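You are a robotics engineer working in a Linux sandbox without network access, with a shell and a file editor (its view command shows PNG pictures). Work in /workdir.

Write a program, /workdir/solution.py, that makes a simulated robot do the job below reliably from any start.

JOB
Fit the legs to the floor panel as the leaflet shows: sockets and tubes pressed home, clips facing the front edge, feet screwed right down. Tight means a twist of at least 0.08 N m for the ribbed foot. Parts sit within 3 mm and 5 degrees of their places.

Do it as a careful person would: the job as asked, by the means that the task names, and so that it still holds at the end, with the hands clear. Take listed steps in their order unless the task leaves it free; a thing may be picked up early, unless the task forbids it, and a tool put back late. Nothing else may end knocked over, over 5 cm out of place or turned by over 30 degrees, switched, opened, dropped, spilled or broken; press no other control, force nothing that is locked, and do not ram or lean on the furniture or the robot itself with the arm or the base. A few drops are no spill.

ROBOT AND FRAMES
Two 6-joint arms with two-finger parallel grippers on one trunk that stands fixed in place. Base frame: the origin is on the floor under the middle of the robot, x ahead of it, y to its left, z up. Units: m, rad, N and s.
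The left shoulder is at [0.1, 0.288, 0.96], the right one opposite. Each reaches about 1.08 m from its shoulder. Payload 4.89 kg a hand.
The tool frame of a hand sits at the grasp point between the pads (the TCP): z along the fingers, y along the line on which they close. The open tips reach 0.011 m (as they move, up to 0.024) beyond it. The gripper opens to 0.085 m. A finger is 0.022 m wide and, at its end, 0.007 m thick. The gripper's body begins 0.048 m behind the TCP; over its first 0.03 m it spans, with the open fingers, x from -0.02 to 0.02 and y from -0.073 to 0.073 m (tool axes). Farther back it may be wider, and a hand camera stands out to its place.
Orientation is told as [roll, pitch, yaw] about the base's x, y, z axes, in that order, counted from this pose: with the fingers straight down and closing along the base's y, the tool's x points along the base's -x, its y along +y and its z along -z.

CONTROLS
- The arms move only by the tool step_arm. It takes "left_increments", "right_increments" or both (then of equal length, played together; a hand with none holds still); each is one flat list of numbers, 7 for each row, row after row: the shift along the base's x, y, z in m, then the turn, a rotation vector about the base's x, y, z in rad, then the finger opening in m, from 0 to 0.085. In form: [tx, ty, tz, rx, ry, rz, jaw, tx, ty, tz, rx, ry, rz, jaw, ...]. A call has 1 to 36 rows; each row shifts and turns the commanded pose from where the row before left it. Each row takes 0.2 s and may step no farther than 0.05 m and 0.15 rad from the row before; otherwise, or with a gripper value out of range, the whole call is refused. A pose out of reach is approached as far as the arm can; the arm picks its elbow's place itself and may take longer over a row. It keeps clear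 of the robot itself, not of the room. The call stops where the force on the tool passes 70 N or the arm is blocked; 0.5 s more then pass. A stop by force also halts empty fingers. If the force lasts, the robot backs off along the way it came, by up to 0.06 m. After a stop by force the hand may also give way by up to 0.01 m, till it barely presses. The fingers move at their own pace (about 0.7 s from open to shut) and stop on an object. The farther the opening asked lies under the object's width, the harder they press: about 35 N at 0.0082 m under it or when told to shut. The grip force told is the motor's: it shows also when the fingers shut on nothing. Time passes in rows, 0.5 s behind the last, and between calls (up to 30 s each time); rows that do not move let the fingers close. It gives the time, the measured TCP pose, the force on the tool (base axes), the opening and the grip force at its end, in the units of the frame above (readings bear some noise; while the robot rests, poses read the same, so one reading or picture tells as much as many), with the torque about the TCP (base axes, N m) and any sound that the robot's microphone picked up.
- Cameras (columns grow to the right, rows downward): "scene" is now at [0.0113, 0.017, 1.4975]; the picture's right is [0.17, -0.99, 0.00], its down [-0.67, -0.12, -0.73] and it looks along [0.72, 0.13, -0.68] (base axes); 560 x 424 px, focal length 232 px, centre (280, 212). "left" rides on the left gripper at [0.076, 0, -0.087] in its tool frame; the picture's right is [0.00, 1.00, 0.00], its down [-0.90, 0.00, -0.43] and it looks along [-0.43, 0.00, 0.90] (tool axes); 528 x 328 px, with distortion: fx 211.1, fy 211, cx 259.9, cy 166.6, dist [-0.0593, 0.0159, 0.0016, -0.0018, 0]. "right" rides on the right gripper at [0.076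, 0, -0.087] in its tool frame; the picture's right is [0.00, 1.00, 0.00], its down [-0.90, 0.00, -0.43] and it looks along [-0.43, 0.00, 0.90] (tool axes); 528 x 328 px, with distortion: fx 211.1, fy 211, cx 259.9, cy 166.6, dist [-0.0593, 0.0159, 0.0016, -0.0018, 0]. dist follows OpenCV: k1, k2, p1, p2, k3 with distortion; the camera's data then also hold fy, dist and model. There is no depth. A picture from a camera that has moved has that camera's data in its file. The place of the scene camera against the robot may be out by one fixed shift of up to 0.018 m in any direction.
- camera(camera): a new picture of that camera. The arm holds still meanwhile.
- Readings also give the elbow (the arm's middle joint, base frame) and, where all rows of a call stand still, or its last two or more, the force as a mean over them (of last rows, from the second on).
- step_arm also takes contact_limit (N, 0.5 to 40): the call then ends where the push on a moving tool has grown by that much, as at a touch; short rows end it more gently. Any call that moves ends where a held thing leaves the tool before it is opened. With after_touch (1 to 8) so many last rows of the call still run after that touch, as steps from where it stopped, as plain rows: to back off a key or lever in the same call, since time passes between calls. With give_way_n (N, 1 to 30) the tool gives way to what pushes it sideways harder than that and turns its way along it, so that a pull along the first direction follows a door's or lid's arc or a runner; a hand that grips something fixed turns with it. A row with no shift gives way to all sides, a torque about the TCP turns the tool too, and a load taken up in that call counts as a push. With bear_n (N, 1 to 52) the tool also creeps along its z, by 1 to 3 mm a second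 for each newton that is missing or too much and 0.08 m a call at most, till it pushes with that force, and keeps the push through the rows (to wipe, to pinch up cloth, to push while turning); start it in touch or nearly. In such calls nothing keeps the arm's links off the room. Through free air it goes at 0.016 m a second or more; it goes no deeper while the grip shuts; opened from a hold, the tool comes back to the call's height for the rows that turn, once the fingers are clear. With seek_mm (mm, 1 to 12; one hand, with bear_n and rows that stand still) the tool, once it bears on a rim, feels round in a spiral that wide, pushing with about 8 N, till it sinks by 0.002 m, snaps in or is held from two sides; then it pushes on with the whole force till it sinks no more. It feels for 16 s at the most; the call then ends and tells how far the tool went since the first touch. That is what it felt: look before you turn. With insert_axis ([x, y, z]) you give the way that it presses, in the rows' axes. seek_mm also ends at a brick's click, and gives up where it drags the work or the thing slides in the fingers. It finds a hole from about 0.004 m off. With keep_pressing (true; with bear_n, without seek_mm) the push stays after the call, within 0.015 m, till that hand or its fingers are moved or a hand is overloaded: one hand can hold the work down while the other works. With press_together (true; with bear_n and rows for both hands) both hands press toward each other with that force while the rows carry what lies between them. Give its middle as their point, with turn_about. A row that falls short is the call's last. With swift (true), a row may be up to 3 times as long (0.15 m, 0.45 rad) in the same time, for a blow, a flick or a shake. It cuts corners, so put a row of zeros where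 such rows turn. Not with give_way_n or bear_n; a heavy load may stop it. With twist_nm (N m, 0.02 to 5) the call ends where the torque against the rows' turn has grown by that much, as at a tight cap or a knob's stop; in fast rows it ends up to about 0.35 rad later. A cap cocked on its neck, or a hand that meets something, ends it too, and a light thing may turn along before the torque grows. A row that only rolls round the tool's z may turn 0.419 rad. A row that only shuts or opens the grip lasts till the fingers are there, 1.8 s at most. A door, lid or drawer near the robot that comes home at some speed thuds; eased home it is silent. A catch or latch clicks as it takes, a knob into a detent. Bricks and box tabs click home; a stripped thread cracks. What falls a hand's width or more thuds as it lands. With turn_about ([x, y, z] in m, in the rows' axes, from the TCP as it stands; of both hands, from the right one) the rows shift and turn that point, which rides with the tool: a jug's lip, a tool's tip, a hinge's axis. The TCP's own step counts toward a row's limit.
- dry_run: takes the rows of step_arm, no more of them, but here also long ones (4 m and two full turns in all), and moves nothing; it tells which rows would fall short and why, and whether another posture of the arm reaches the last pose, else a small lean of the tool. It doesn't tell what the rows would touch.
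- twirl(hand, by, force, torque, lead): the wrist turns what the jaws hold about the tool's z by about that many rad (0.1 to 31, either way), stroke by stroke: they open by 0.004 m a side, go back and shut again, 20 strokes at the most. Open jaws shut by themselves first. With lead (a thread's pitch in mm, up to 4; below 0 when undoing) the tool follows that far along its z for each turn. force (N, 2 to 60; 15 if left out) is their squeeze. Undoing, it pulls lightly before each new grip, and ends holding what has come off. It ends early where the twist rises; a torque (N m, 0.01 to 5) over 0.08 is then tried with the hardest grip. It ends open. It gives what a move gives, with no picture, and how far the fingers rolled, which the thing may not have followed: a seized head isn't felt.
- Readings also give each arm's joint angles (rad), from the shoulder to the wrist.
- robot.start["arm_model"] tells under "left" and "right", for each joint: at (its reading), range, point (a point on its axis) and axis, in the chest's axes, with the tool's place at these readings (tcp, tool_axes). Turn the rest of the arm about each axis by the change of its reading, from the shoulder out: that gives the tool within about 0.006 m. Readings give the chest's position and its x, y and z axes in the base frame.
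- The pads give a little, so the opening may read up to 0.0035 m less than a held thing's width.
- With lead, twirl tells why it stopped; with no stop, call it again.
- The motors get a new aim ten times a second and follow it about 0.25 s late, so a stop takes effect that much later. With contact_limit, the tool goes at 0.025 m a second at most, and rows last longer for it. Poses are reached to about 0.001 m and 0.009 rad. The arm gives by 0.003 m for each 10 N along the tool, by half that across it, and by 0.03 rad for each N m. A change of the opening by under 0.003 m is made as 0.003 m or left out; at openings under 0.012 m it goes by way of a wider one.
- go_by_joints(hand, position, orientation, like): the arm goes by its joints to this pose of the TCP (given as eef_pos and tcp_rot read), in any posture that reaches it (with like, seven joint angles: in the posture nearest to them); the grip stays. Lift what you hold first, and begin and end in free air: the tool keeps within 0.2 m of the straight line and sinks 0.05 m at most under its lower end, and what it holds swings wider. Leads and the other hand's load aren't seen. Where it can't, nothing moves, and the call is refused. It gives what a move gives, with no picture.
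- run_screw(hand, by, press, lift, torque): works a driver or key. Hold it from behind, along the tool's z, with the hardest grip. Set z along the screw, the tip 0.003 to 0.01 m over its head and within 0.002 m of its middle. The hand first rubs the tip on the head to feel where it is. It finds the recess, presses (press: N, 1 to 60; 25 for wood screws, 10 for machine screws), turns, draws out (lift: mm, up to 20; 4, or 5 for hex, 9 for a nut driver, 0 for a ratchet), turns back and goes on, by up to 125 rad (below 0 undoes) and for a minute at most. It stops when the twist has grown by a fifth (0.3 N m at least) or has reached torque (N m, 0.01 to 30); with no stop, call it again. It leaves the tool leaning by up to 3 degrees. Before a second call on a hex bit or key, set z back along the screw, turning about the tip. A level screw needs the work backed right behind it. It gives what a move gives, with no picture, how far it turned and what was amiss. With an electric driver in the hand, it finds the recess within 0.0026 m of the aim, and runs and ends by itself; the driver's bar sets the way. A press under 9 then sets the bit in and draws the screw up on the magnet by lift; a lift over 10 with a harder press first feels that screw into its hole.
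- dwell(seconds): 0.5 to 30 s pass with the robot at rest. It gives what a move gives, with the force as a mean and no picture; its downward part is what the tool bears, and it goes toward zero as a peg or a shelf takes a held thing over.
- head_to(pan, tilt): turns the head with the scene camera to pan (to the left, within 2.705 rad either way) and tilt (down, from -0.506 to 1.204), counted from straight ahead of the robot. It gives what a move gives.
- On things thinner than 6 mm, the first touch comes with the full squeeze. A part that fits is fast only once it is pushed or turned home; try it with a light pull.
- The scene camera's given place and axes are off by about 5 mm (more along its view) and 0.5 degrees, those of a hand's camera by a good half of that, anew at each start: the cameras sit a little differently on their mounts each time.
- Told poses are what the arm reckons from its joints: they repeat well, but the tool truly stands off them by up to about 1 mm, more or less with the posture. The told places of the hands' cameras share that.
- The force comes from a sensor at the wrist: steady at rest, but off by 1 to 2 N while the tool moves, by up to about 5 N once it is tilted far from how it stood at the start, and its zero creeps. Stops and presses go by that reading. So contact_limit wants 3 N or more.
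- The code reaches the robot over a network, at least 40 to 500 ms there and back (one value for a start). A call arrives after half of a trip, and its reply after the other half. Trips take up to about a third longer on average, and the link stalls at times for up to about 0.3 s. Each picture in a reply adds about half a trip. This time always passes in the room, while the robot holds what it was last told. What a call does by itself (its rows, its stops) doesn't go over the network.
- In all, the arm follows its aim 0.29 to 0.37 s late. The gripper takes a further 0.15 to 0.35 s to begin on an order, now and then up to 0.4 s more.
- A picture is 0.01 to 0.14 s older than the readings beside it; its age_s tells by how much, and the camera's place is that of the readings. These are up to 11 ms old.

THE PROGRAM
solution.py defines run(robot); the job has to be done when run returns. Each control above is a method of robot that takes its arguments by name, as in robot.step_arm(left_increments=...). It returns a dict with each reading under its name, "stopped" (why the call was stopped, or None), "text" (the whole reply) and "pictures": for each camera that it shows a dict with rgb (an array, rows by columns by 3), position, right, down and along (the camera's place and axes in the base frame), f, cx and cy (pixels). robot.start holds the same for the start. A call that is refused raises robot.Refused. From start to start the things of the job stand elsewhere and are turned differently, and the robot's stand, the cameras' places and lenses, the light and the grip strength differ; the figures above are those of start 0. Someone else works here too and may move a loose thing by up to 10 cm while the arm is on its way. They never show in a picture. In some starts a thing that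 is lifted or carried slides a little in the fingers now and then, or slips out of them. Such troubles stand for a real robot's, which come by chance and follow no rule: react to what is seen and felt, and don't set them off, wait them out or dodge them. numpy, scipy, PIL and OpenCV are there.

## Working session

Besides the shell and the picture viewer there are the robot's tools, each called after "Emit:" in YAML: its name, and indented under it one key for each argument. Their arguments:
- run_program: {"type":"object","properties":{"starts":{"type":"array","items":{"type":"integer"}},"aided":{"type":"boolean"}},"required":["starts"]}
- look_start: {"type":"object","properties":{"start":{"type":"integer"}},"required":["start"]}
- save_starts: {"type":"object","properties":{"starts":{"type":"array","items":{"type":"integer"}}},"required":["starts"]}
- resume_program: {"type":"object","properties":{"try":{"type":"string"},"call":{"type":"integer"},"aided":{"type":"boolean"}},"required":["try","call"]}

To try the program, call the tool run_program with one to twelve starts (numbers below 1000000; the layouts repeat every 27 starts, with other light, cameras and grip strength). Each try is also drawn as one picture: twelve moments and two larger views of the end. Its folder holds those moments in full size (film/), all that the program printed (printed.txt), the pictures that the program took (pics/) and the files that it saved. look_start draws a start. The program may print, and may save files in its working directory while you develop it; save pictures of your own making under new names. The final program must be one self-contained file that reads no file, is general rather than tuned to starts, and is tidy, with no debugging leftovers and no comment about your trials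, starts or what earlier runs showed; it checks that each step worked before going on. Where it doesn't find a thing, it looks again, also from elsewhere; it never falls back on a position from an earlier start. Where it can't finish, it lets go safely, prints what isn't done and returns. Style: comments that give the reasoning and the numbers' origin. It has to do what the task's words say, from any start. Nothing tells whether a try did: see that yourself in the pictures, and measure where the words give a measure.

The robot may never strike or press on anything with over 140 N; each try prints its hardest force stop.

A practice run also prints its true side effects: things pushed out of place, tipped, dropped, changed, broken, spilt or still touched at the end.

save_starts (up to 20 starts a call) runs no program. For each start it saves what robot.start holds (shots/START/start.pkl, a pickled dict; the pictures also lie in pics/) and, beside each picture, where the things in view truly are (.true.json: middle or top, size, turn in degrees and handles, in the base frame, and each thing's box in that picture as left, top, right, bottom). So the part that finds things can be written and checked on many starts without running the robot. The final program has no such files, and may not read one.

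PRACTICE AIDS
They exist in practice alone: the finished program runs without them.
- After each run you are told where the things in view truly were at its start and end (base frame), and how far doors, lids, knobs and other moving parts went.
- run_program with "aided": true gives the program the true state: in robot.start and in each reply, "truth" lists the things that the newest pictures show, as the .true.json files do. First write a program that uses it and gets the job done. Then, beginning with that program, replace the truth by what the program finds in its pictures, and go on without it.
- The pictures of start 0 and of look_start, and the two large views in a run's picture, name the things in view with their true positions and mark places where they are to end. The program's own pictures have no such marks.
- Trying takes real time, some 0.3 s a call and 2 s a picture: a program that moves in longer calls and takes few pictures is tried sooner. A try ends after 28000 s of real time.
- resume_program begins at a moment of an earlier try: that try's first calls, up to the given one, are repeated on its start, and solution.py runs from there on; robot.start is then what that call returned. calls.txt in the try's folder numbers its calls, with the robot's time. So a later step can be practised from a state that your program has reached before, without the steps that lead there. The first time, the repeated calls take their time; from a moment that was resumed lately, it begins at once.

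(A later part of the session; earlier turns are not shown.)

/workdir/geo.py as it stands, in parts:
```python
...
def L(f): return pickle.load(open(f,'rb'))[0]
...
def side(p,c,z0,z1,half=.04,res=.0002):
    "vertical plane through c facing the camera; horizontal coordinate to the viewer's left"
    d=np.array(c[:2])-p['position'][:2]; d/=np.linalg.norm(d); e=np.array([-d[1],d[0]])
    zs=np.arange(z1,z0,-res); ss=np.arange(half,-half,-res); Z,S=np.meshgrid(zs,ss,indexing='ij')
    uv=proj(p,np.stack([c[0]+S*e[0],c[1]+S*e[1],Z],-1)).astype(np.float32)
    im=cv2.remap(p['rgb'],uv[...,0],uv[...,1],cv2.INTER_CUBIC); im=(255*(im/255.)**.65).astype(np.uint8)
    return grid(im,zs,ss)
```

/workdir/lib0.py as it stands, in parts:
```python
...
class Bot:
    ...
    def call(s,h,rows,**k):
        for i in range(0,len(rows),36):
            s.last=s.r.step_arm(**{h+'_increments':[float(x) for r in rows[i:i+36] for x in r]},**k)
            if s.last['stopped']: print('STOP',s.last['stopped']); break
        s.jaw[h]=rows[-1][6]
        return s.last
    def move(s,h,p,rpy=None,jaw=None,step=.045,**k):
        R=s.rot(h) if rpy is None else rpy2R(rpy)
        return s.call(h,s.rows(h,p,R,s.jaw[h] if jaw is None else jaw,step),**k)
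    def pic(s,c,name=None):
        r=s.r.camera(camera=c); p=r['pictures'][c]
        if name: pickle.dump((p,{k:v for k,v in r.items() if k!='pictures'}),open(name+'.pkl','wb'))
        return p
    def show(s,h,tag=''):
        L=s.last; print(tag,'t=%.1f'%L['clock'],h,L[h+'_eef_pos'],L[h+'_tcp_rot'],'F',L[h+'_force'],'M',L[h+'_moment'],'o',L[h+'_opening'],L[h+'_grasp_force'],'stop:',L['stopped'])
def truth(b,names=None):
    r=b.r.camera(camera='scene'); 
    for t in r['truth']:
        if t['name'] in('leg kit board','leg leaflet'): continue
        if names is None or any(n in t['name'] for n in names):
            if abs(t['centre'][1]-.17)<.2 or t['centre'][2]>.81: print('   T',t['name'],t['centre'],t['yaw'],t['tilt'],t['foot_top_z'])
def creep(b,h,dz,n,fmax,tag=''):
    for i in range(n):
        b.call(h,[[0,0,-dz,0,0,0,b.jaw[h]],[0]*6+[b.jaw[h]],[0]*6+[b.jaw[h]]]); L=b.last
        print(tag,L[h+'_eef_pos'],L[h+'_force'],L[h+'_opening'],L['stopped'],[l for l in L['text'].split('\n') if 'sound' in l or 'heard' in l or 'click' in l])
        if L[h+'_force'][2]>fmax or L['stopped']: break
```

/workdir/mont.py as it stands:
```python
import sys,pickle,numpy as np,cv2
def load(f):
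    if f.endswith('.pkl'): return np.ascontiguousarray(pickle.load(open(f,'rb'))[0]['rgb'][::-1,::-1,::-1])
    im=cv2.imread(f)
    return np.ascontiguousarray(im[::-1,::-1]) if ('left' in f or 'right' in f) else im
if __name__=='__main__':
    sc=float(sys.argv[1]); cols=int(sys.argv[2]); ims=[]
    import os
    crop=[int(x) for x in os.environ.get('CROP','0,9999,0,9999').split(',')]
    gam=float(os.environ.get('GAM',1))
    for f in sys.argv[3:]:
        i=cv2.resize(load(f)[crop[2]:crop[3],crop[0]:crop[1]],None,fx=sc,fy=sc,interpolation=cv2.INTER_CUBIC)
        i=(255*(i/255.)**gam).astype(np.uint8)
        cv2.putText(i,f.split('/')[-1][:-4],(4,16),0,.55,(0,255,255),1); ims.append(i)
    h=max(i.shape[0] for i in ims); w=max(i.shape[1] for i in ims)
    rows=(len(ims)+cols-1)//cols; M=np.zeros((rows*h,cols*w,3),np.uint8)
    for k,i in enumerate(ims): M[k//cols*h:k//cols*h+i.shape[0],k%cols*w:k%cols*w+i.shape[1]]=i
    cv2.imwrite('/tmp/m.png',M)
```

```bash
cd /workdir; head -28 runs/006_start1/printed.txt; cat runs/006_start1/calls.txt | sed -n '18,75p' | tr '\n' ';'; python3 -c "
from geo import *
A=[side(L('runs/005_start1/r0.pkl'),[.75,.305],.80,.92)]+[side(L(f'runs/006_start1/{n}.pkl'),[.75,.305],.765,.885) for n in('r1','r2','r5')]
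cv2.imwrite('/tmp/m.png',np.hstack([a[:600] for a in A])[...,::-1])"
```

```text
 t=32.3 left [0.7504, 0.3051, 0.8203] [-0.003, 0.0, 0.005] F [0.8, 0.3, 0.0] M [-0.09, 0.09, -0.02] o 0.0409 29.5 stop: None
sock [0.7502, 0.3052, 0.8181] [-0.3, 0.4, 0.4] 0.0409 None []
sock [0.7501, 0.3052, 0.817] [0.2, 0.1, 0.0] 0.0409 None []
sock [0.7501, 0.3052, 0.8149] [0.2, 0.2, -0.3] 0.0409 None []
sock [0.7501, 0.3052, 0.8139] [0.6, 0.4, -0.1] 0.0409 None []
sock [0.75, 0.3052, 0.8121] [0.3, 0.6, -0.4] 0.0409 None []
sock [0.7499, 0.3052, 0.8111] [0.0, 0.6, 0.0] 0.0409 None []
sock [0.7503, 0.3053, 0.8091] [0.2, 0.2, -0.1] 0.0409 None []
sock [0.7501, 0.3052, 0.8079] [0.0, 0.5, -0.1] 0.0409 None []
sock [0.7499, 0.3051, 0.8063] [0.2, 0.9, -0.4] 0.0409 None []
sock [0.7502, 0.3049, 0.8047] [-0.2, 0.6, 0.3] 0.0409 None []
sock [0.7502, 0.3052, 0.8041] [0.5, 0.5, 1.7] 0.0409 None []
sock [0.7503, 0.3052, 0.804] [-0.2, 1.0, 4.4] 0.0409 None []
sock [0.7503, 0.3052, 0.804] [-1.6, 0.8, 7.0] 0.0409 None []
sock [0.7503, 0.3052, 0.8039] [-2.7, 0.9, 10.7] 0.0409 None []
sock [0.7504, 0.3052, 0.8038] [-3.8, 0.9, 13.0] 0.0409 None []
sock [0.7504, 0.3051, 0.8038] [-4.5, 0.8, 17.0] 0.0409 None []
sock [0.7503, 0.305, 0.8037] [-1.9, 1.5, 18.8] 0.0409 None []
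sock [0.7501, 0.3052, 0.8017] [-5.3, 1.5, 19.4] 0.0409 None ['heard: snap']
sock [0.7502, 0.3052, 0.8013] [-5.0, 1.2, 20.3] 0.0409 None []
sock [0.7505, 0.3052, 0.8002] [-2.5, 1.5, 21.0] 0.0409 None []
   T leg socket [0.75, 0.305, 0.778] -90.0 0 [0.759, 0.796]
   T unit floor panel [0.82, 0.17, 0.761] -90.0 0 [0.752, 0.77]
 t=63.1 left [0.7505, 0.3052, 0.8002] [0.0, -0.005, 0.005] F [0.1, 0.7, 0.4] M [-0.1, -0.02, -0.03] o 0.0647 0.1 stop: None
grip t=69.9 left [0.9149, 0.4102, 0.8503] [0.0, -0.001, 0.004] F [0.3, 0.3, 0.5] M [-0.07, 0.02, 0.0] o 0.032 29.3 stop: None
 t=73.3 left [0.7504, 0.305, 0.9303] [0.007, 0.0, -0.002] F [0.3, 1.0, -0.1] M [-0.15, 0.02, -0.02] o 0.032 30.3 stop: None
 t=74.6 left [0.7505, 0.3049, 0.9009] [-0.002, -0.003, 0.005] F [0.1, 0.5, -0.1] M [-0.1, -0.01, -0.02] o 0.032 29.3 stop: None
tube [0.7505, 0.3046, 0.8986] [0.5, 0.4, 0.2] 0.032 None []
18 27.2 s step_arm;19 30.9 s step_arm;20 31.0 s camera;21 32.3 s step_arm;22 33.7 s step_arm;23 35.1 s step_arm;24 36.5 s step_arm;25 37.9 s step_arm;26 39.3 s step_arm;27 40.7 s step_arm;28 42.1 s step_arm;29 43.5 s step_arm;30 44.9 s step_arm;31 46.3 s step_arm;32 47.7 s step_arm;33 49.1 s step_arm;34 50.5 s step_arm;35 51.9 s step_arm;36 53.3 s step_arm;37 54.7 s step_arm;38 56.1 s step_arm;39 57.5 s step_arm;40 59.0 s step_arm;41 60.4 s step_arm;42 60.5 s camera;43 60.6 s camera;44 63.1 s step_arm;45 64.5 s step_arm;46 64.6 s camera;47 64.8 s camera;48 66.6 s step_arm;49 67.8 s step_arm;50 69.9 s step_arm;51 70.0 s camera;52 71.3 s step_arm;53 73.3 s step_arm;54 73.4 s camera;55 73.6 s camera;56 74.6 s step_arm;57 76.0 s step_arm;58 77.4 s step_arm;59 78.8 s step_arm;60 80.2 s step_arm;61 81.7 s step_arm;62 83.0 s step_arm;63 84.5 s step_arm;64 85.9 s step_arm;65 87.3 s step_arm;66 88.7 s step_arm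;67 90.1 s step_arm;68 91.5 s step_arm;69 92.9 s step_arm;70 94.3 s step_arm;71 95.7 s step_arm;72 97.1 s step_arm;73 98.5 s step_arm;74 99.9 s step_arm;75 101.3 s step_arm;
```

View /tmp/m.png

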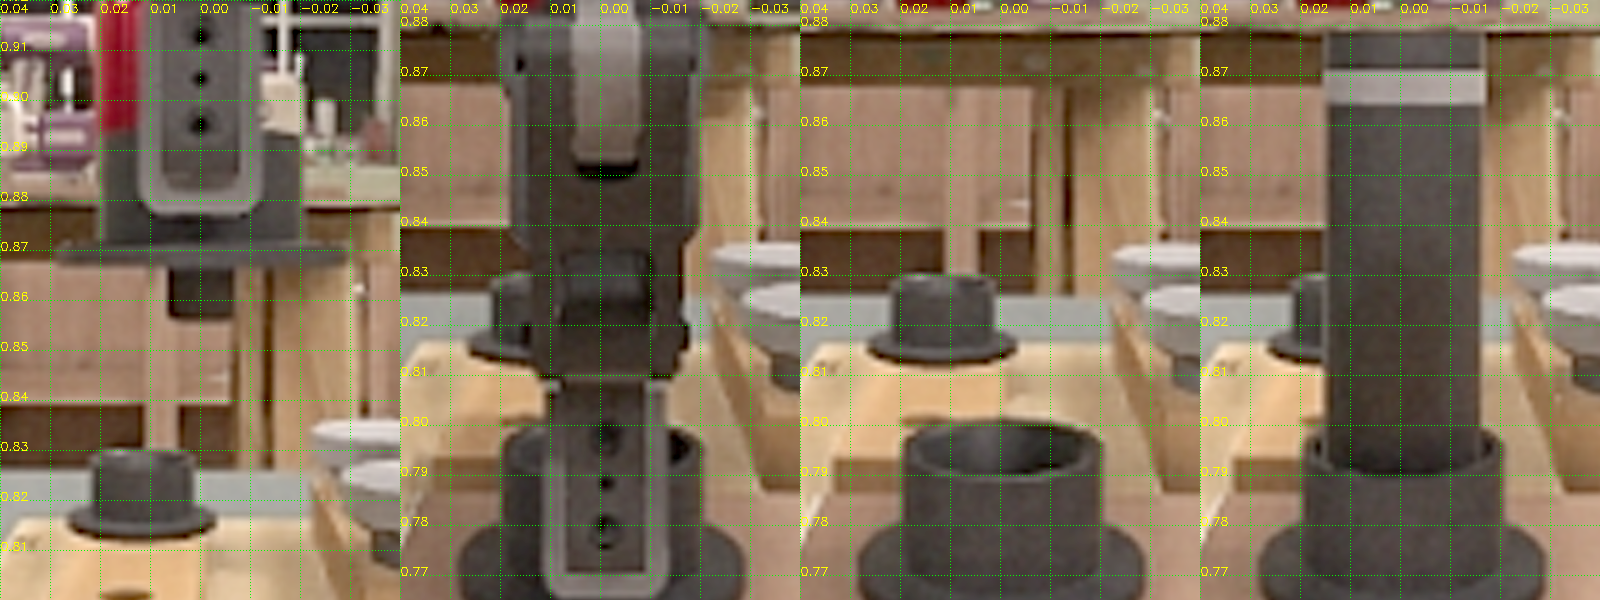

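```bash
cd /workdir; tail -2 runs/006_start1/calls.txt; cat > body.py <<'E'
def run(robot):
    b=Bot(robot); h='left'; b.jaw[h]=0.06
    b.move(h,[0.92,0.548,0.83],[0,0,0]); b.pic('left','l0')
    b.move(h,[0.92,0.548,0.783],[0,0,0]); b.show(h)
    b.call(h,[[0]*6+[0.0]]); b.show(h,'grip');b.pic('left','l1')
    b.move(h,[0.92,0.548,0.93],[0,0,0])
    b.move(h,[0.75,0.305,0.93],[0,0,0]); b.show(h); b.pic('right','r0'); b.pic('left','l2'); truth(b)
    b.move(h,[0.75,0.305,0.915],[0,0,0]); b.show(h)
    creep(b,h,.003,8,12,'clip')
    b.pic('right','r1')
    b.move(h,[0.75,0.305,0.845],[0,0,0],contact_limit=10); b.show(h)
    creep(b,h,.002,12,15,'clip')
    b.pic('right','r2'); b.pic('left','l3');truth(b)
    b.call(h,[[0]*6+[0.06]]); b.show(h); print(b.last['text'][-200:])
    b.move(h,[0.75,0.305,0.96],[0,0,0]); b.pic('left','l4'); b.pic('right','r3'); truth(b)
    b.move(h,[0.82,0.432,0.93],[0,0,0],jaw=.075)
    b.move(h,[0.82,0.432,0.806],[0,0,0])
    b.call(h,[[0]*6+[0.0]]); b.show(h,'grip');b.pic('left','l5')
    b.move(h,[0.82,0.432,0.95],[0,0,0])
    b.move(h,[0.75,0.305,0.945],[0,0,0]); b.show(h); b.pic('right','r4'); b.pic('left','l6'); truth(b)
    b.move(h,[0.75,0.305,0.935],[0,0,0]); b.show(h)
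    creep(b,h,.002,20,6,'foot')
    b.pic('right','r5'); truth(b)
E
cat lib0.py body.py > solution.py
```

```text
89 116.3 s step_arm
90 116.4 s camera
```

Emit:
resume_program:
  try: "006_start1"
  call: 90
  aided: true

```text
start 1: the program ran to its end; ended at 169 s after 52 calls; force stops 1, the hardest at 77 N; side effects: legs foot0 is still touched; picture: runs/007_start1/film.png
truly, at the start (base frame, m): plinth clip middle [0.913, 0.548, 0.766], turned -90.0 degrees; plinth clip middle [0.913, -0.208, 0.766], turned -90.0 degrees; leg socket middle [0.727, 0.432, 0.771], turned -90.0 degrees; leg tube middle [0.915, 0.41, 0.804], turned -90.0 degrees; ribbed foot middle [0.82, 0.432, 0.778], turned -90.0 degrees; leg socket middle [0.727, 0.527, 0.771], turned -90.0 degrees; leg tube middle [0.915, 0.475, 0.804], turned -90.0 degrees; ribbed foot middle [0.82, 0.527, 0.778], turned -90.0 degrees; leg socket middle [0.727, -0.092, 0.771], turned -90.0 degrees; leg tube middle [0.915, -0.07, 0.804], turned -90.0 degrees; ribbed foot middle [0.82, -0.092, 0.778], turned -90.0 degrees; leg socket middle [0.727, -0.187, 0.771], turned -90.0 degrees; leg tube middle [0.915, -0.135, 0.804], turned -90.0 degrees; ribbed foot middle [0.82, -0.187, 0.778], turned -90.0 degrees
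truly, at the end (base frame, m): plinth clip middle [0.913, 0.548, 0.766], turned -90.0 degrees; leg socket middle [0.75, 0.305, 0.778], turned -90.0 degrees; leg tube middle [0.75, 0.304, 0.827], turned -90.0 degrees; ribbed foot middle [0.751, 0.305, 0.897], turned -89.0 degrees; leg socket middle [0.727, 0.527, 0.771], turned -90.0 degrees; leg tube middle [0.915, 0.474, 0.804], turned -91.0 degrees; ribbed foot middle [0.82, 0.527, 0.778], turned -90.0 degrees; leg socket middle [0.727, -0.092, 0.771], turned -90.0 degrees; leg tube middle [0.915, -0.07, 0.804], turned -90.0 degrees; leg socket middle [0.727, -0.187, 0.771], turned -90.0 degrees; leg tube middle [0.915, -0.135, 0.804], turned -90.0 degrees; ribbed foot middle [0.82, -0.187, 0.778], turned -90.0 degrees; unit floor panel middle [0.82, 0.17, 0.761], turned -90.0 degrees; leg kit board middle [0.815, 0.17, 0.758], turned -90.0 degrees; leg leaflet middle [1.101, 0.131, 0.873], turned -87.0 degrees
, 0.8947] [-0.006, -0.005, -0.002] F [-0.7, 1.2, 1.6] M [-0.1, -0.08, -0.08] o 0.0 20.0 stop: stopped in row 1 (left hand): the force on the tool changed by as much as was asked; the commanded pose now lies on the row's line, as far along as the tool got
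clip [0.7504, 0.3049, 0.8948] [-0.7, 1.1, 4.6] 0.0 None []
clip [0.7504, 0.3049, 0.8948] [-1.5, 1.2, 8.6] 0.0 None []
clip [0.7505, 0.3049, 0.8947] [-2.8, 0.9, 12.8] 0.0 None []
clip [0.7505, 0.3049, 0.8947] [-3.3, 1.2, 16.7] 0.0 None []
   T leg socket [0.75, 0.305, 0.778] -90.0 0 [0.759, 0.796]
   T leg tube [0.751, 0.305, 0.827] -90.0 0 [0.774, 0.879]
   T unit floor panel [0.82, 0.17, 0.761] -90.0 0 [0.752, 0.77]
 t=146.8 left [0.7512, 0.305, 0.8944] [-0.005, -0.005, 0.0] F [0.1, 0.4, -0.1] M [-0.1, 0.0, 0.01] o 0.0601 0.0 stop: None
the tool's z of: [2.967, -2.967]
chest position: [0.0, -0.0, 0.9602]
chest axes: [[1.0, 0.0, 0.0], [0.0, 1.0, 0.0], [0.0, 0.0, 1.0]]
head pan, tilt: [0.204, 0.749]
stops so far: 1, the hardest at 77 N
   T leg socket [0.751, 0.305, 0.778] -90.0 0 [0.759, 0.796]
   T leg tube [0.751, 0.305, 0.827] -90.0 0 [0.774, 0.879]
   T unit floor panel [0.82, 0.17, 0.761] -90.0 0 [0.752, 0.77]
grip t=153.6 left [0.8199, 0.4316, 0.8059] [0.001, 0.0, -0.002] F [0.1, 0.4, -0.2] M [-0.07, 0.0, -0.01] o 0.0541 29.4 stop: None
 t=157.0 left [0.7493, 0.3047, 0.945] [-0.003, -0.004, -0.002] F [0.4, 0.0, -0.1] M [-0.05, 0.09, -0.01] o 0.0541 29.6 stop: None
   T leg socket [0.751, 0.305, 0.778] -90.0 0 [0.759, 0.796]
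   T leg tube [0.751, 0.305, 0.827] -90.0 0 [0.774, 0.879]
   T ribbed foot [0.75, 0.305, 0.917] -90.0 0 [0.893, 0.941]
   T unit floor panel [0.82, 0.17, 0.761] -90.0 0 [0.752, 0.77]
 t=158.4 left [0.7501, 0.3054, 0.9349] [-0.004, -0.002, 0.005] F [-0.1, 0.7, -0.3] M [-0.14, -0.03, 0.0] o 0.0541 29.6 stop: None
foot [0.75, 0.3053, 0.9328] [0.6, 0.9, 0.1] 0.0541 None []
foot [0.7501, 0.3051, 0.9307] [0.0, 0.4, -0.1] 0.0541 None []
foot [0.75, 0.305, 0.9291] [0.4, 0.7, -0.3] 0.0541 None []
foot [0.7501, 0.305, 0.9268] [0.7, 0.6, -0.5] 0.0541 None []
foot [0.7499, 0.3054, 0.9251] [0.2, 0.4, -0.2] 0.0541 None ['heard: pop']
foot [0.75, 0.3053, 0.9251] [-0.1, 0.2, 4.0] 0.0541 None []
foot [0.7501, 0.3051, 0.925] [-0.6, -0.1, 7.9] 0.0541 None []
   T leg socket [0.75, 0.305, 0.778] -90.0 0 [0.759, 0.796]
   T leg tube [0.75, 0.304, 0.827] -90.0 0 [0.774, 0.879]
   T ribbed foot [0.751, 0.305, 0.897] -89.0 0 [0.873, 0.921]
   T unit floor panel [0.82, 0.17, 0.761] -90.0 0 [0.752, 0.77]
```

```bash
cd /workdir; head -16 runs/007_start1/printed.txt; sed -n '91,145p' runs/007_start1/calls.txt | tr '\n' ';'; cd runs/007_start1;  GAM=.7 python3 ../../mont.py 1.7 2 l0.pkl l1.pkl l6.pkl r4.pkl
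```

```text
 t=119.5 left [0.9233, 0.5494, 0.8229] [-0.115, -0.028, -0.003] F [-2.9, 5.7, 65.5] M [-3.97, 0.27, -0.32] o 0.0667 18.8 stop: None
STOP stopped in row 1 (left hand): the force on the tool passed its limit at 77 N (the readings are from after the stop); the commanded pose is now the measured one
grip t=120.7 left [0.9252, 0.5521, 0.8259] [-0.157, -0.028, 0.004] F [0.4, 1.9, 5.2] M [-0.38, 0.08, -0.03] o 0.0422 0.0 stop: stopped in row 1 (left hand): the force on the tool passed its limit at 77 N (the readings are from after the stop); the commanded pose is now the measured one
 t=124.5 left [0.7498, 0.3045, 0.9301] [0.005, 0.003, 0.002] F [0.0, 0.8, 0.4] M [-0.14, 0.0, -0.04] o 0.0 22.7 stop: None
   T leg socket [0.75, 0.305, 0.778] -90.0 0 [0.759, 0.796]
   T leg tube [0.75, 0.305, 0.827] -90.0 0 [0.774, 0.879]
   T unit floor panel [0.82, 0.17, 0.761] -90.0 0 [0.752, 0.77]
 t=126.0 left [0.7502, 0.3054, 0.9146] [-0.005, 0.003, 0.0] F [-0.1, 0.7, 0.0] M [-0.11, -0.06, 0.0] o 0.0 23.1 stop: None
clip [0.75, 0.3054, 0.9119] [0.0, 0.7, 0.1] 0.0 None []
clip [0.7502, 0.3053, 0.9087] [0.4, 0.6, 0.0] 0.0 None []
clip [0.75, 0.3052, 0.9056] [0.3, 0.5, 0.2] 0.0 None []
clip [0.7502, 0.3056, 0.9024] [0.2, 0.9, -0.1] 0.0 None []
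clip [0.7501, 0.3055, 0.8995] [-0.1, 0.5, -0.3] 0.0 None []
clip [0.7502, 0.305, 0.8968] [0.4, 0.7, 0.0] 0.0 None []
clip [0.7504, 0.3052, 0.8952] [0.0, 0.6, 3.7] 0.0 None []
clip [0.7506, 0.3051, 0.8951] [-0.9, 0.6, 9.0] 0.0 None []
91 117.9 s step_arm;92 118.0 s camera;93 119.5 s step_arm;94 120.7 s step_arm;95 120.8 s camera;96 122.3 s step_arm;97 124.5 s step_arm;98 124.6 s camera;99 124.8 s camera;100 125.0 s camera;101 126.0 s step_arm;102 127.4 s step_arm;103 128.9 s step_arm;104 130.3 s step_arm;105 131.7 s step_arm;106 133.1 s step_arm;107 134.5 s step_arm;108 135.9 s step_arm;109 137.3 s step_arm;110 137.4 s camera;111 138.7 s step_arm;112 140.1 s step_arm;113 141.5 s step_arm;114 142.9 s step_arm;115 144.3 s step_arm;116 144.4 s camera;117 144.6 s camera;118 144.7 s camera;119 146.8 s step_arm;120 148.0 s step_arm;121 148.1 s camera;122 148.3 s camera;123 148.4 s camera;124 150.1 s step_arm;125 151.5 s step_arm;126 153.6 s step_arm;127 153.7 s camera;128 155.4 s step_arm;129 157.0 s step_arm;130 157.1 s camera;131 157.2 s camera;132 157.4 s camera;133 158.4 s step_arm;134 159.8 s step_arm;135 161.3 s step_arm;136 162.7 s step_arm;137 164.1 s step_arm;138 165.5 s step_arm;139 166.9 s step_arm;140 168.3 s step_arm;141 168.4 s camera;142 168.6 s camera;
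```

View /tmp/m.png

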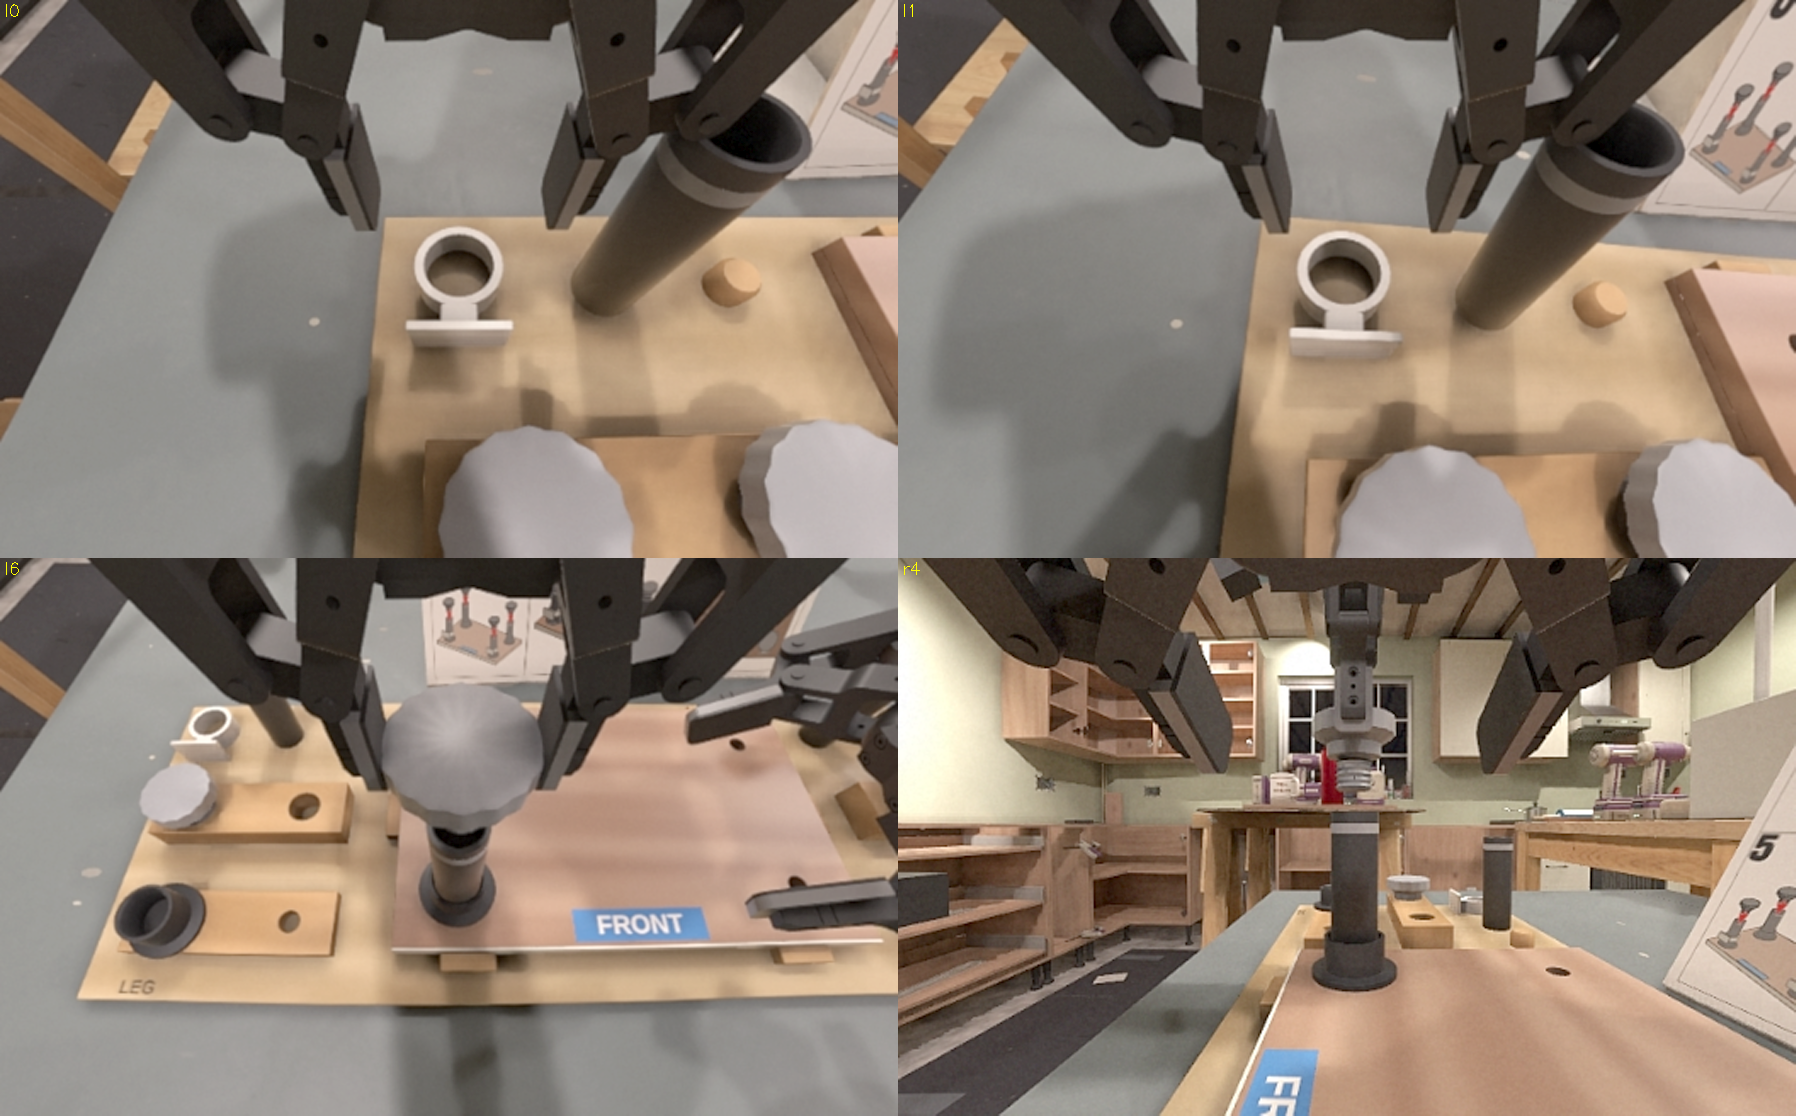

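```bash
cd /workdir; cat >> lib0.py <<'E'
def extra(r):
    return [l for l in r['text'].split('\n') if not any(l.startswith(k) for k in('left_','right_','chest','head','clock','stops so'))]
E
cat > body.py <<'E'
def run(robot):
    b=Bot(robot); h='left'; b.jaw[h]=0.0
    for i in range(6):
        b.last=robot.twirl(hand=h,by=6.3,force=15,torque=0.12,lead=3); b.show(h,'twirl'); print(extra(b.last), [k for k in b.last if k not in robot.start])
        truth(b,['foot','tube','sock']); b.pic('right','r%d'%i)
E
cat lib0.py body.py > solution.py;  python3 -c "
from geo import *
A=[side(L('runs/007_start1/r4.pkl'),[.75,.305],.85,.97),side(L('runs/007_start1/r5.pkl'),[.75,.305],.85,.97)]
cv2.imwrite('/tmp/m.png',np.hstack([a[:600] for a in A])[...,::-1])"
```

```text
(no output)
```

Emit:
resume_program:
  try: "007_start1"
  call: 142
  aided: true

```text
start 1: the program ran to its end; ended at 302 s after 18 calls; force stops 1, the hardest at 77 N; side effects: none; picture: runs/008_start1/film.png
truly, at the start (base frame, m): plinth clip middle [0.913, 0.548, 0.766], turned -90.0 degrees; plinth clip middle [0.913, -0.208, 0.766], turned -90.0 degrees; leg socket middle [0.727, 0.432, 0.771], turned -90.0 degrees; leg tube middle [0.915, 0.41, 0.804], turned -90.0 degrees; ribbed foot middle [0.82, 0.432, 0.778], turned -90.0 degrees; leg socket middle [0.727, 0.527, 0.771], turned -90.0 degrees; leg tube middle [0.915, 0.475, 0.804], turned -90.0 degrees; ribbed foot middle [0.82, 0.527, 0.778], turned -90.0 degrees; leg socket middle [0.727, -0.092, 0.771], turned -90.0 degrees; leg tube middle [0.915, -0.07, 0.804], turned -90.0 degrees; ribbed foot middle [0.82, -0.092, 0.778], turned -90.0 degrees; leg socket middle [0.727, -0.187, 0.771], turned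 -90.0 degrees; leg tube middle [0.915, -0.135, 0.804], turned -90.0 degrees; ribbed foot middle [0.82, -0.187, 0.778], turned -90.0 degrees
truly, at the end (base frame, m): plinth clip middle [0.913, 0.548, 0.766], turned -90.0 degrees; leg socket middle [0.75, 0.305, 0.778], turned -90.0 degrees; leg tube middle [0.75, 0.305, 0.828], turned 165.0 degrees; ribbed foot middle [0.75, 0.305, 0.89], turned 137.0 degrees; leg socket middle [0.727, 0.527, 0.771], turned -90.0 degrees; leg tube middle [0.915, 0.474, 0.804], turned -91.0 degrees; ribbed foot middle [0.82, 0.527, 0.778], turned -90.0 degrees; leg socket middle [0.727, -0.092, 0.771], turned -90.0 degrees; leg socket middle [0.727, -0.187, 0.771], turned -90.0 degrees; leg tube middle [0.915, -0.135, 0.804], turned -90.0 degrees; ribbed foot middle [0.82, -0.187, 0.778], turned -90.0 degrees; unit floor panel middle [0.82, 0.17, 0.761], turned -90.0 degrees; leg kit board middle [0.815, 0.17, 0.758], turned -90.0 degrees; leg leaflet middle [1.101, 0.131, 0.873], turned -87.0 degrees
ngers rolled', 'strokes']
   T leg socket [0.75, 0.305, 0.778] -90.0 0 [0.759, 0.796]
   T leg tube [0.75, 0.304, 0.827] -90.0 0 [0.774, 0.879]
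   T ribbed foot [0.75, 0.304, 0.893] -83.0 0 [0.869, 0.917]
twirl t=217.0 left [0.7498, 0.304, 0.9194] [0.009, -0.007, -0.723] F [0.2, 0.7, -0.4] M [-0.1, 0.03, 0.03] o 0.0531 29.5 stop: it has come off its thread and is still held
['heard: pop', 'fingers rolled: 3.84', 'strokes: 3', 'stopped: it has come off its thread and is still held'] ['heard', 'fingers rolled', 'strokes']
   T leg socket [0.75, 0.305, 0.778] -90.0 0 [0.759, 0.796]
   T leg tube [0.75, 0.304, 0.827] -89.0 0 [0.774, 0.879]
   T ribbed foot [0.75, 0.304, 0.891] 57.0 0 [0.867, 0.915]
twirl t=234.1 left [0.7488, 0.3042, 0.9189] [0.007, -0.012, -0.337] F [0.5, 1.3, 0.0] M [-0.21, 0.09, 0.04] o 0.0531 29.7 stop: it has come off its thread and is still held
['fingers rolled: 2.688', 'strokes: 3', 'stopped: it has come off its thread and is still held'] ['fingers rolled', 'strokes']
   T leg socket [0.75, 0.305, 0.778] -90.0 0 [0.759, 0.796]
   T leg tube [0.751, 0.304, 0.827] -166.0 1 [0.774, 0.879]
   T ribbed foot [0.751, 0.304, 0.89] -98.0 1 [0.866, 0.914]
twirl t=250.6 left [0.7486, 0.3042, 0.9191] [-0.004, -0.017, 0.613] F [0.2, 1.0, 0.1] M [-0.18, 0.01, -0.03] o 0.0531 29.4 stop: it has come off its thread and is still held
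['fingers rolled: 2.269', 'strokes: 3', 'stopped: it has come off its thread and is still held'] ['fingers rolled', 'strokes']
   T leg socket [0.75, 0.305, 0.778] -90.0 0 [0.759, 0.796]
   T leg tube [0.75, 0.305, 0.827] 92.0 0 [0.774, 0.879]
   T ribbed foot [0.75, 0.305, 0.89] 133.0 0 [0.866, 0.914]
twirl t=271.8 left [0.7472, 0.3035, 0.9206] [0.005, 0.012, -2.527] F [-0.1, 1.0, -0.5] M [-0.17, -0.02, -0.02] o 0.066 0.1 stop: None
['fingers rolled: 6.283', 'strokes: 3'] ['left_mean force', 'right_mean force', 'fingers rolled', 'strokes']
   T leg socket [0.75, 0.305, 0.778] -90.0 0 [0.759, 0.796]
   T leg tube [0.75, 0.305, 0.828] 146.0 0 [0.775, 0.88]
   T ribbed foot [0.75, 0.305, 0.89] 138.0 0 [0.866, 0.914]
twirl t=301.9 left [0.7481, 0.3051, 0.9211] [0.009, 0.019, -2.524] F [0.4, 0.7, 0.2] M [-0.14, 0.04, -0.02] o 0.066 0.0 stop: None
['fingers rolled: 6.283', 'strokes: 3'] ['left_mean force', 'right_mean force', 'fingers rolled', 'strokes']
   T leg socket [0.75, 0.305, 0.778] -90.0 0 [0.759, 0.796]
   T leg tube [0.75, 0.305, 0.828] 165.0 0 [0.775, 0.88]
   T ribbed foot [0.75, 0.305, 0.89] 137.0 0 [0.866, 0.914]
```

View /tmp/m.png

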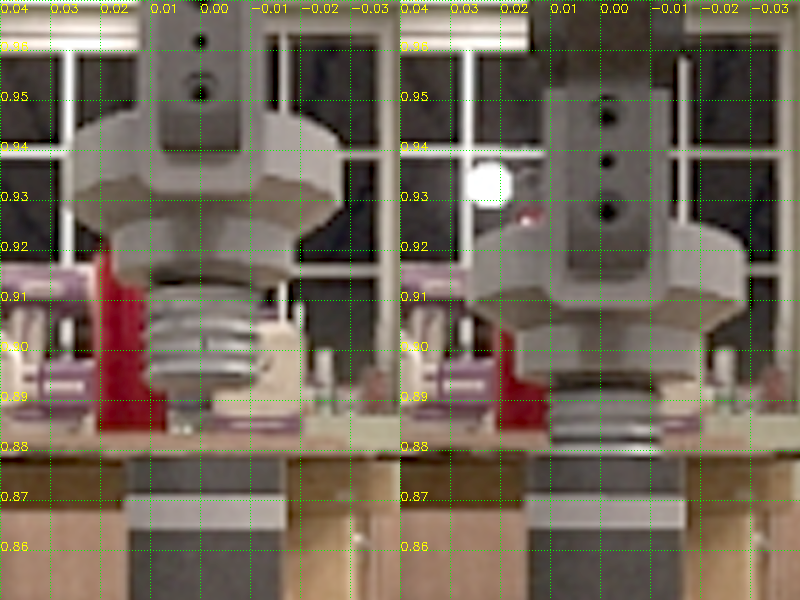

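```bash
cd /workdir; head -8 runs/008_start1/printed.txt;  python3 -c "
from geo import *
A=[side(L(f'runs/008_start1/r{i}.pkl'),[.75,.305],.85,.95,.03) for i in range(6)]
cv2.imwrite('/tmp/m.png',np.hstack([a[:500] for a in A])[...,::-1])"
```

```text
twirl t=198.9 left [0.7502, 0.3045, 0.9211] [0.004, -0.003, -0.012] F [0.3, 0.6, -0.2] M [-0.11, 0.01, -0.01] o 0.066 0.1 stop: None
['heard: snap', 'fingers rolled: 6.301', 'strokes: 4'] ['left_mean force', 'right_mean force', 'heard', 'fingers rolled', 'strokes']
   T leg socket [0.75, 0.305, 0.778] -90.0 0 [0.759, 0.796]
   T leg tube [0.75, 0.304, 0.827] -90.0 0 [0.774, 0.879]
   T ribbed foot [0.75, 0.304, 0.893] -83.0 0 [0.869, 0.917]
twirl t=217.0 left [0.7498, 0.304, 0.9194] [0.009, -0.007, -0.723] F [0.2, 0.7, -0.4] M [-0.1, 0.03, 0.03] o 0.0531 29.5 stop: it has come off its thread and is still held
['heard: pop', 'fingers rolled: 3.84', 'strokes: 3', 'stopped: it has come off its thread and is still held'] ['heard', 'fingers rolled', 'strokes']
   T leg socket [0.75, 0.305, 0.778] -90.0 0 [0.759, 0.796]
```

View /tmp/m.png

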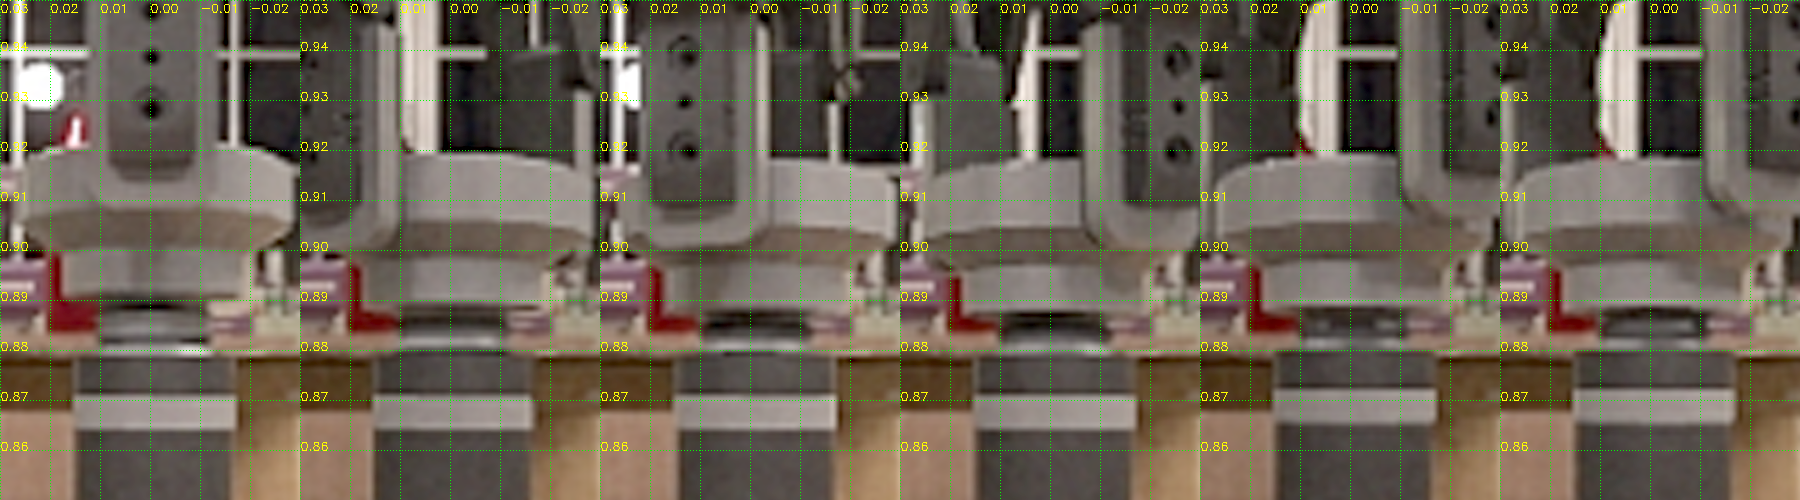

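```bash
cd /workdir; cat >> lib0.py <<'E'
def brief(b,h,tag=''):
    L=b.last; print(tag,L[h+'_eef_pos'],L[h+'_tcp_rot'],'F',L[h+'_force'],'M',L[h+'_moment'],L[h+'_opening'],L.get('heard',''),(L['stopped'] or '')[:70])
E
cat > body.py <<'E'
def run(robot):
    b=Bot(robot); h='left'; b.jaw[h]=0.0
    Z=[0]*7
    b.call(h,[[0,0,-.004,0,0,0,0],Z,Z]); brief(b,h,'press')
    for k in range(5):
        for i in range(6):
            a=.4
            b.call(h,[[0,0,-.004*a/2/np.pi,0,0,-a,0]]*1*(1 if k==0 else 2)+[Z,Z]); brief(b,h,'turn')
        truth(b,['foot','tube','sock'])
        b.call(h,[[0]*6+[.066]]); brief(b,h,'open')
        a=2.4 if k>0 else 4.8
        n=12; b.call(h,[[0,0,0,0,0,(4.8)/n,.066]]*n); 
        b.call(h,[Z]); b.call(h,[[0,0,-.003,0,0,0,0],Z,Z]); brief(b,h,'regrip')
    b.pic('right','r0')
E
cat lib0.py body.py > solution.py
```

```text
(no output)
```

Emit:
resume_program:
  try: "007_start1"
  call: 142
  aided: true

```text
start 1: the program ran to its end; ended at 262 s after 57 calls; force stops 0; side effects: legs foot0 is still touched; picture: runs/009_start1/film.png
truly, at the start (base frame, m): plinth clip middle [0.913, 0.548, 0.766], turned -90.0 degrees; plinth clip middle [0.913, -0.208, 0.766], turned -90.0 degrees; leg socket middle [0.727, 0.432, 0.771], turned -90.0 degrees; leg tube middle [0.915, 0.41, 0.804], turned -90.0 degrees; ribbed foot middle [0.82, 0.432, 0.778], turned -90.0 degrees; leg socket middle [0.727, 0.527, 0.771], turned -90.0 degrees; leg tube middle [0.915, 0.475, 0.804], turned -90.0 degrees; ribbed foot middle [0.82, 0.527, 0.778], turned -90.0 degrees; leg socket middle [0.727, -0.092, 0.771], turned -90.0 degrees; leg tube middle [0.915, -0.07, 0.804], turned -90.0 degrees; ribbed foot middle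 [0.82, -0.092, 0.778], turned -90.0 degrees; leg socket middle [0.727, -0.187, 0.771], turned -90.0 degrees; leg tube middle [0.915, -0.135, 0.804], turned -90.0 degrees; ribbed foot middle [0.82, -0.187, 0.778], turned -90.0 degrees
truly, at the end (base frame, m): plinth clip middle [0.913, 0.548, 0.766], turned -90.0 degrees; leg socket middle [0.751, 0.305, 0.778], turned -90.0 degrees; leg tube middle [0.751, 0.305, 0.827], turned -95.0 degrees; ribbed foot middle [0.751, 0.305, 0.883], turned 120.0 degrees; leg socket middle [0.727, 0.527, 0.771], turned -90.0 degrees; leg tube middle [0.915, 0.474, 0.804], turned -91.0 degrees; ribbed foot middle [0.82, 0.527, 0.778], turned -90.0 degrees; leg socket middle [0.727, -0.092, 0.771], turned -90.0 degrees; leg tube middle [0.915, -0.07, 0.804], turned -90.0 degrees; leg socket middle [0.727, -0.187, 0.771], turned -90.0 degrees; leg tube middle [0.915, -0.135, 0.804], turned -90.0 degrees; ribbed foot middle [0.82, -0.187, 0.778], turned -90.0 degrees; unit floor panel middle [0.821, 0.17, 0.761], turned -90.0 degrees; leg kit board middle [0.815, 0.17, 0.758], turned -90.0 degrees; leg leaflet middle [1.101, 0.131, 0.873], turned -87.0 degrees
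 0.0535  
turn [0.7504, 0.3049, 0.9061] [-0.004, -0.002, -2.398] F [-2.1, 0.9, 7.8] M [-0.15, 0.22, 0.0] 0.0535  
   T leg socket [0.75, 0.305, 0.778] -90.0 0 [0.759, 0.796]
   T leg tube [0.75, 0.305, 0.827] -93.0 0 [0.774, 0.879]
   T ribbed foot [0.751, 0.305, 0.89] -50.0 0 [0.865, 0.914]
open [0.7504, 0.3049, 0.9062] [-0.004, -0.002, -2.398] F [0.4, 0.8, -0.1] M [-0.12, 0.03, -0.02] 0.066 snap 
regrip [0.7502, 0.305, 0.9026] [0.004, 0.002, 2.405] F [-0.3, 1.1, 6.5] M [-0.17, 0.1, -0.02] 0.0531  
turn [0.7501, 0.3049, 0.9021] [0.005, 0.002, 1.611] F [-1.0, 1.3, 7.9] M [-0.18, 0.11, 0.0] 0.0531  
turn [0.7497, 0.305, 0.9015] [0.005, 0.002, 0.806] F [-0.6, 1.6, 8.4] M [-0.19, 0.14, 0.01] 0.0531  
turn [0.7497, 0.3052, 0.9011] [0.003, 0.002, 0.009] F [-1.2, 1.5, 8.3] M [-0.17, 0.09, 0.0] 0.0531  
turn [0.7499, 0.3056, 0.9005] [0.002, 0.002, -0.796] F [-1.1, 1.5, 7.7] M [-0.2, 0.14, 0.01] 0.0531  
turn [0.75, 0.3059, 0.9] [0.002, 0.0, -1.595] F [-1.0, 1.6, 7.8] M [-0.19, 0.1, 0.01] 0.0531  
turn [0.7504, 0.3058, 0.8995] [0.002, 0.0, -2.394] F [-1.6, 0.9, 8.2] M [-0.18, 0.06, -0.01] 0.0531  
   T leg socket [0.751, 0.305, 0.778] -90.0 0 [0.759, 0.796]
   T leg tube [0.75, 0.305, 0.827] -93.0 0 [0.774, 0.879]
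   T ribbed foot [0.75, 0.305, 0.887] 35.0 0 [0.862, 0.911]
open [0.7503, 0.3058, 0.8996] [0.002, 0.0, -2.396] F [-0.1, 0.8, 0.1] M [-0.16, -0.02, -0.04] 0.0663  
regrip [0.7505, 0.3052, 0.8957] [0.002, 0.002, 2.403] F [-0.6, 1.1, 5.8] M [-0.17, 0.1, -0.01] 0.0528  
turn [0.7502, 0.3049, 0.8952] [0.002, 0.003, 1.608] F [-0.9, 1.1, 6.0] M [-0.16, 0.14, 0.01] 0.0528  
turn [0.75, 0.3054, 0.8945] [0.002, 0.004, 0.808] F [-1.9, 1.3, 8.0] M [-0.12, 0.15, -0.02] 0.0528  
turn [0.7499, 0.3057, 0.894] [0.0, 0.004, 0.007] F [-1.4, 1.1, 8.4] M [-0.17, 0.13, -0.01] 0.0525  
turn [0.7499, 0.306, 0.8937] [-0.002, 0.003, -0.794] F [-1.1, 1.2, 8.2] M [-0.18, 0.19, -0.01] 0.0525  
turn [0.7507, 0.3057, 0.8932] [-0.002, 0.002, -1.597] F [-0.6, 1.5, 7.9] M [-0.21, 0.14, 0.0] 0.0525 pop 
turn [0.7506, 0.3055, 0.8927] [0.0, 0.004, -2.393] F [1.0, 1.5, 7.0] M [-0.17, 0.05, -0.03] 0.0525  
   T leg socket [0.751, 0.305, 0.778] -90.0 0 [0.759, 0.796]
   T leg tube [0.751, 0.305, 0.827] -95.0 0 [0.774, 0.879]
   T ribbed foot [0.75, 0.305, 0.884] 120.0 0 [0.859, 0.908]
open [0.7507, 0.3055, 0.8927] [-0.002, 0.004, -2.393] F [0.5, 1.2, -0.3] M [-0.19, 0.06, -0.04] 0.066 snap 
regrip [0.7508, 0.3056, 0.889] [0.004, 0.002, 2.407] F [-0.6, 0.8, 5.8] M [-0.11, 0.12, -0.05] 0.0531
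```

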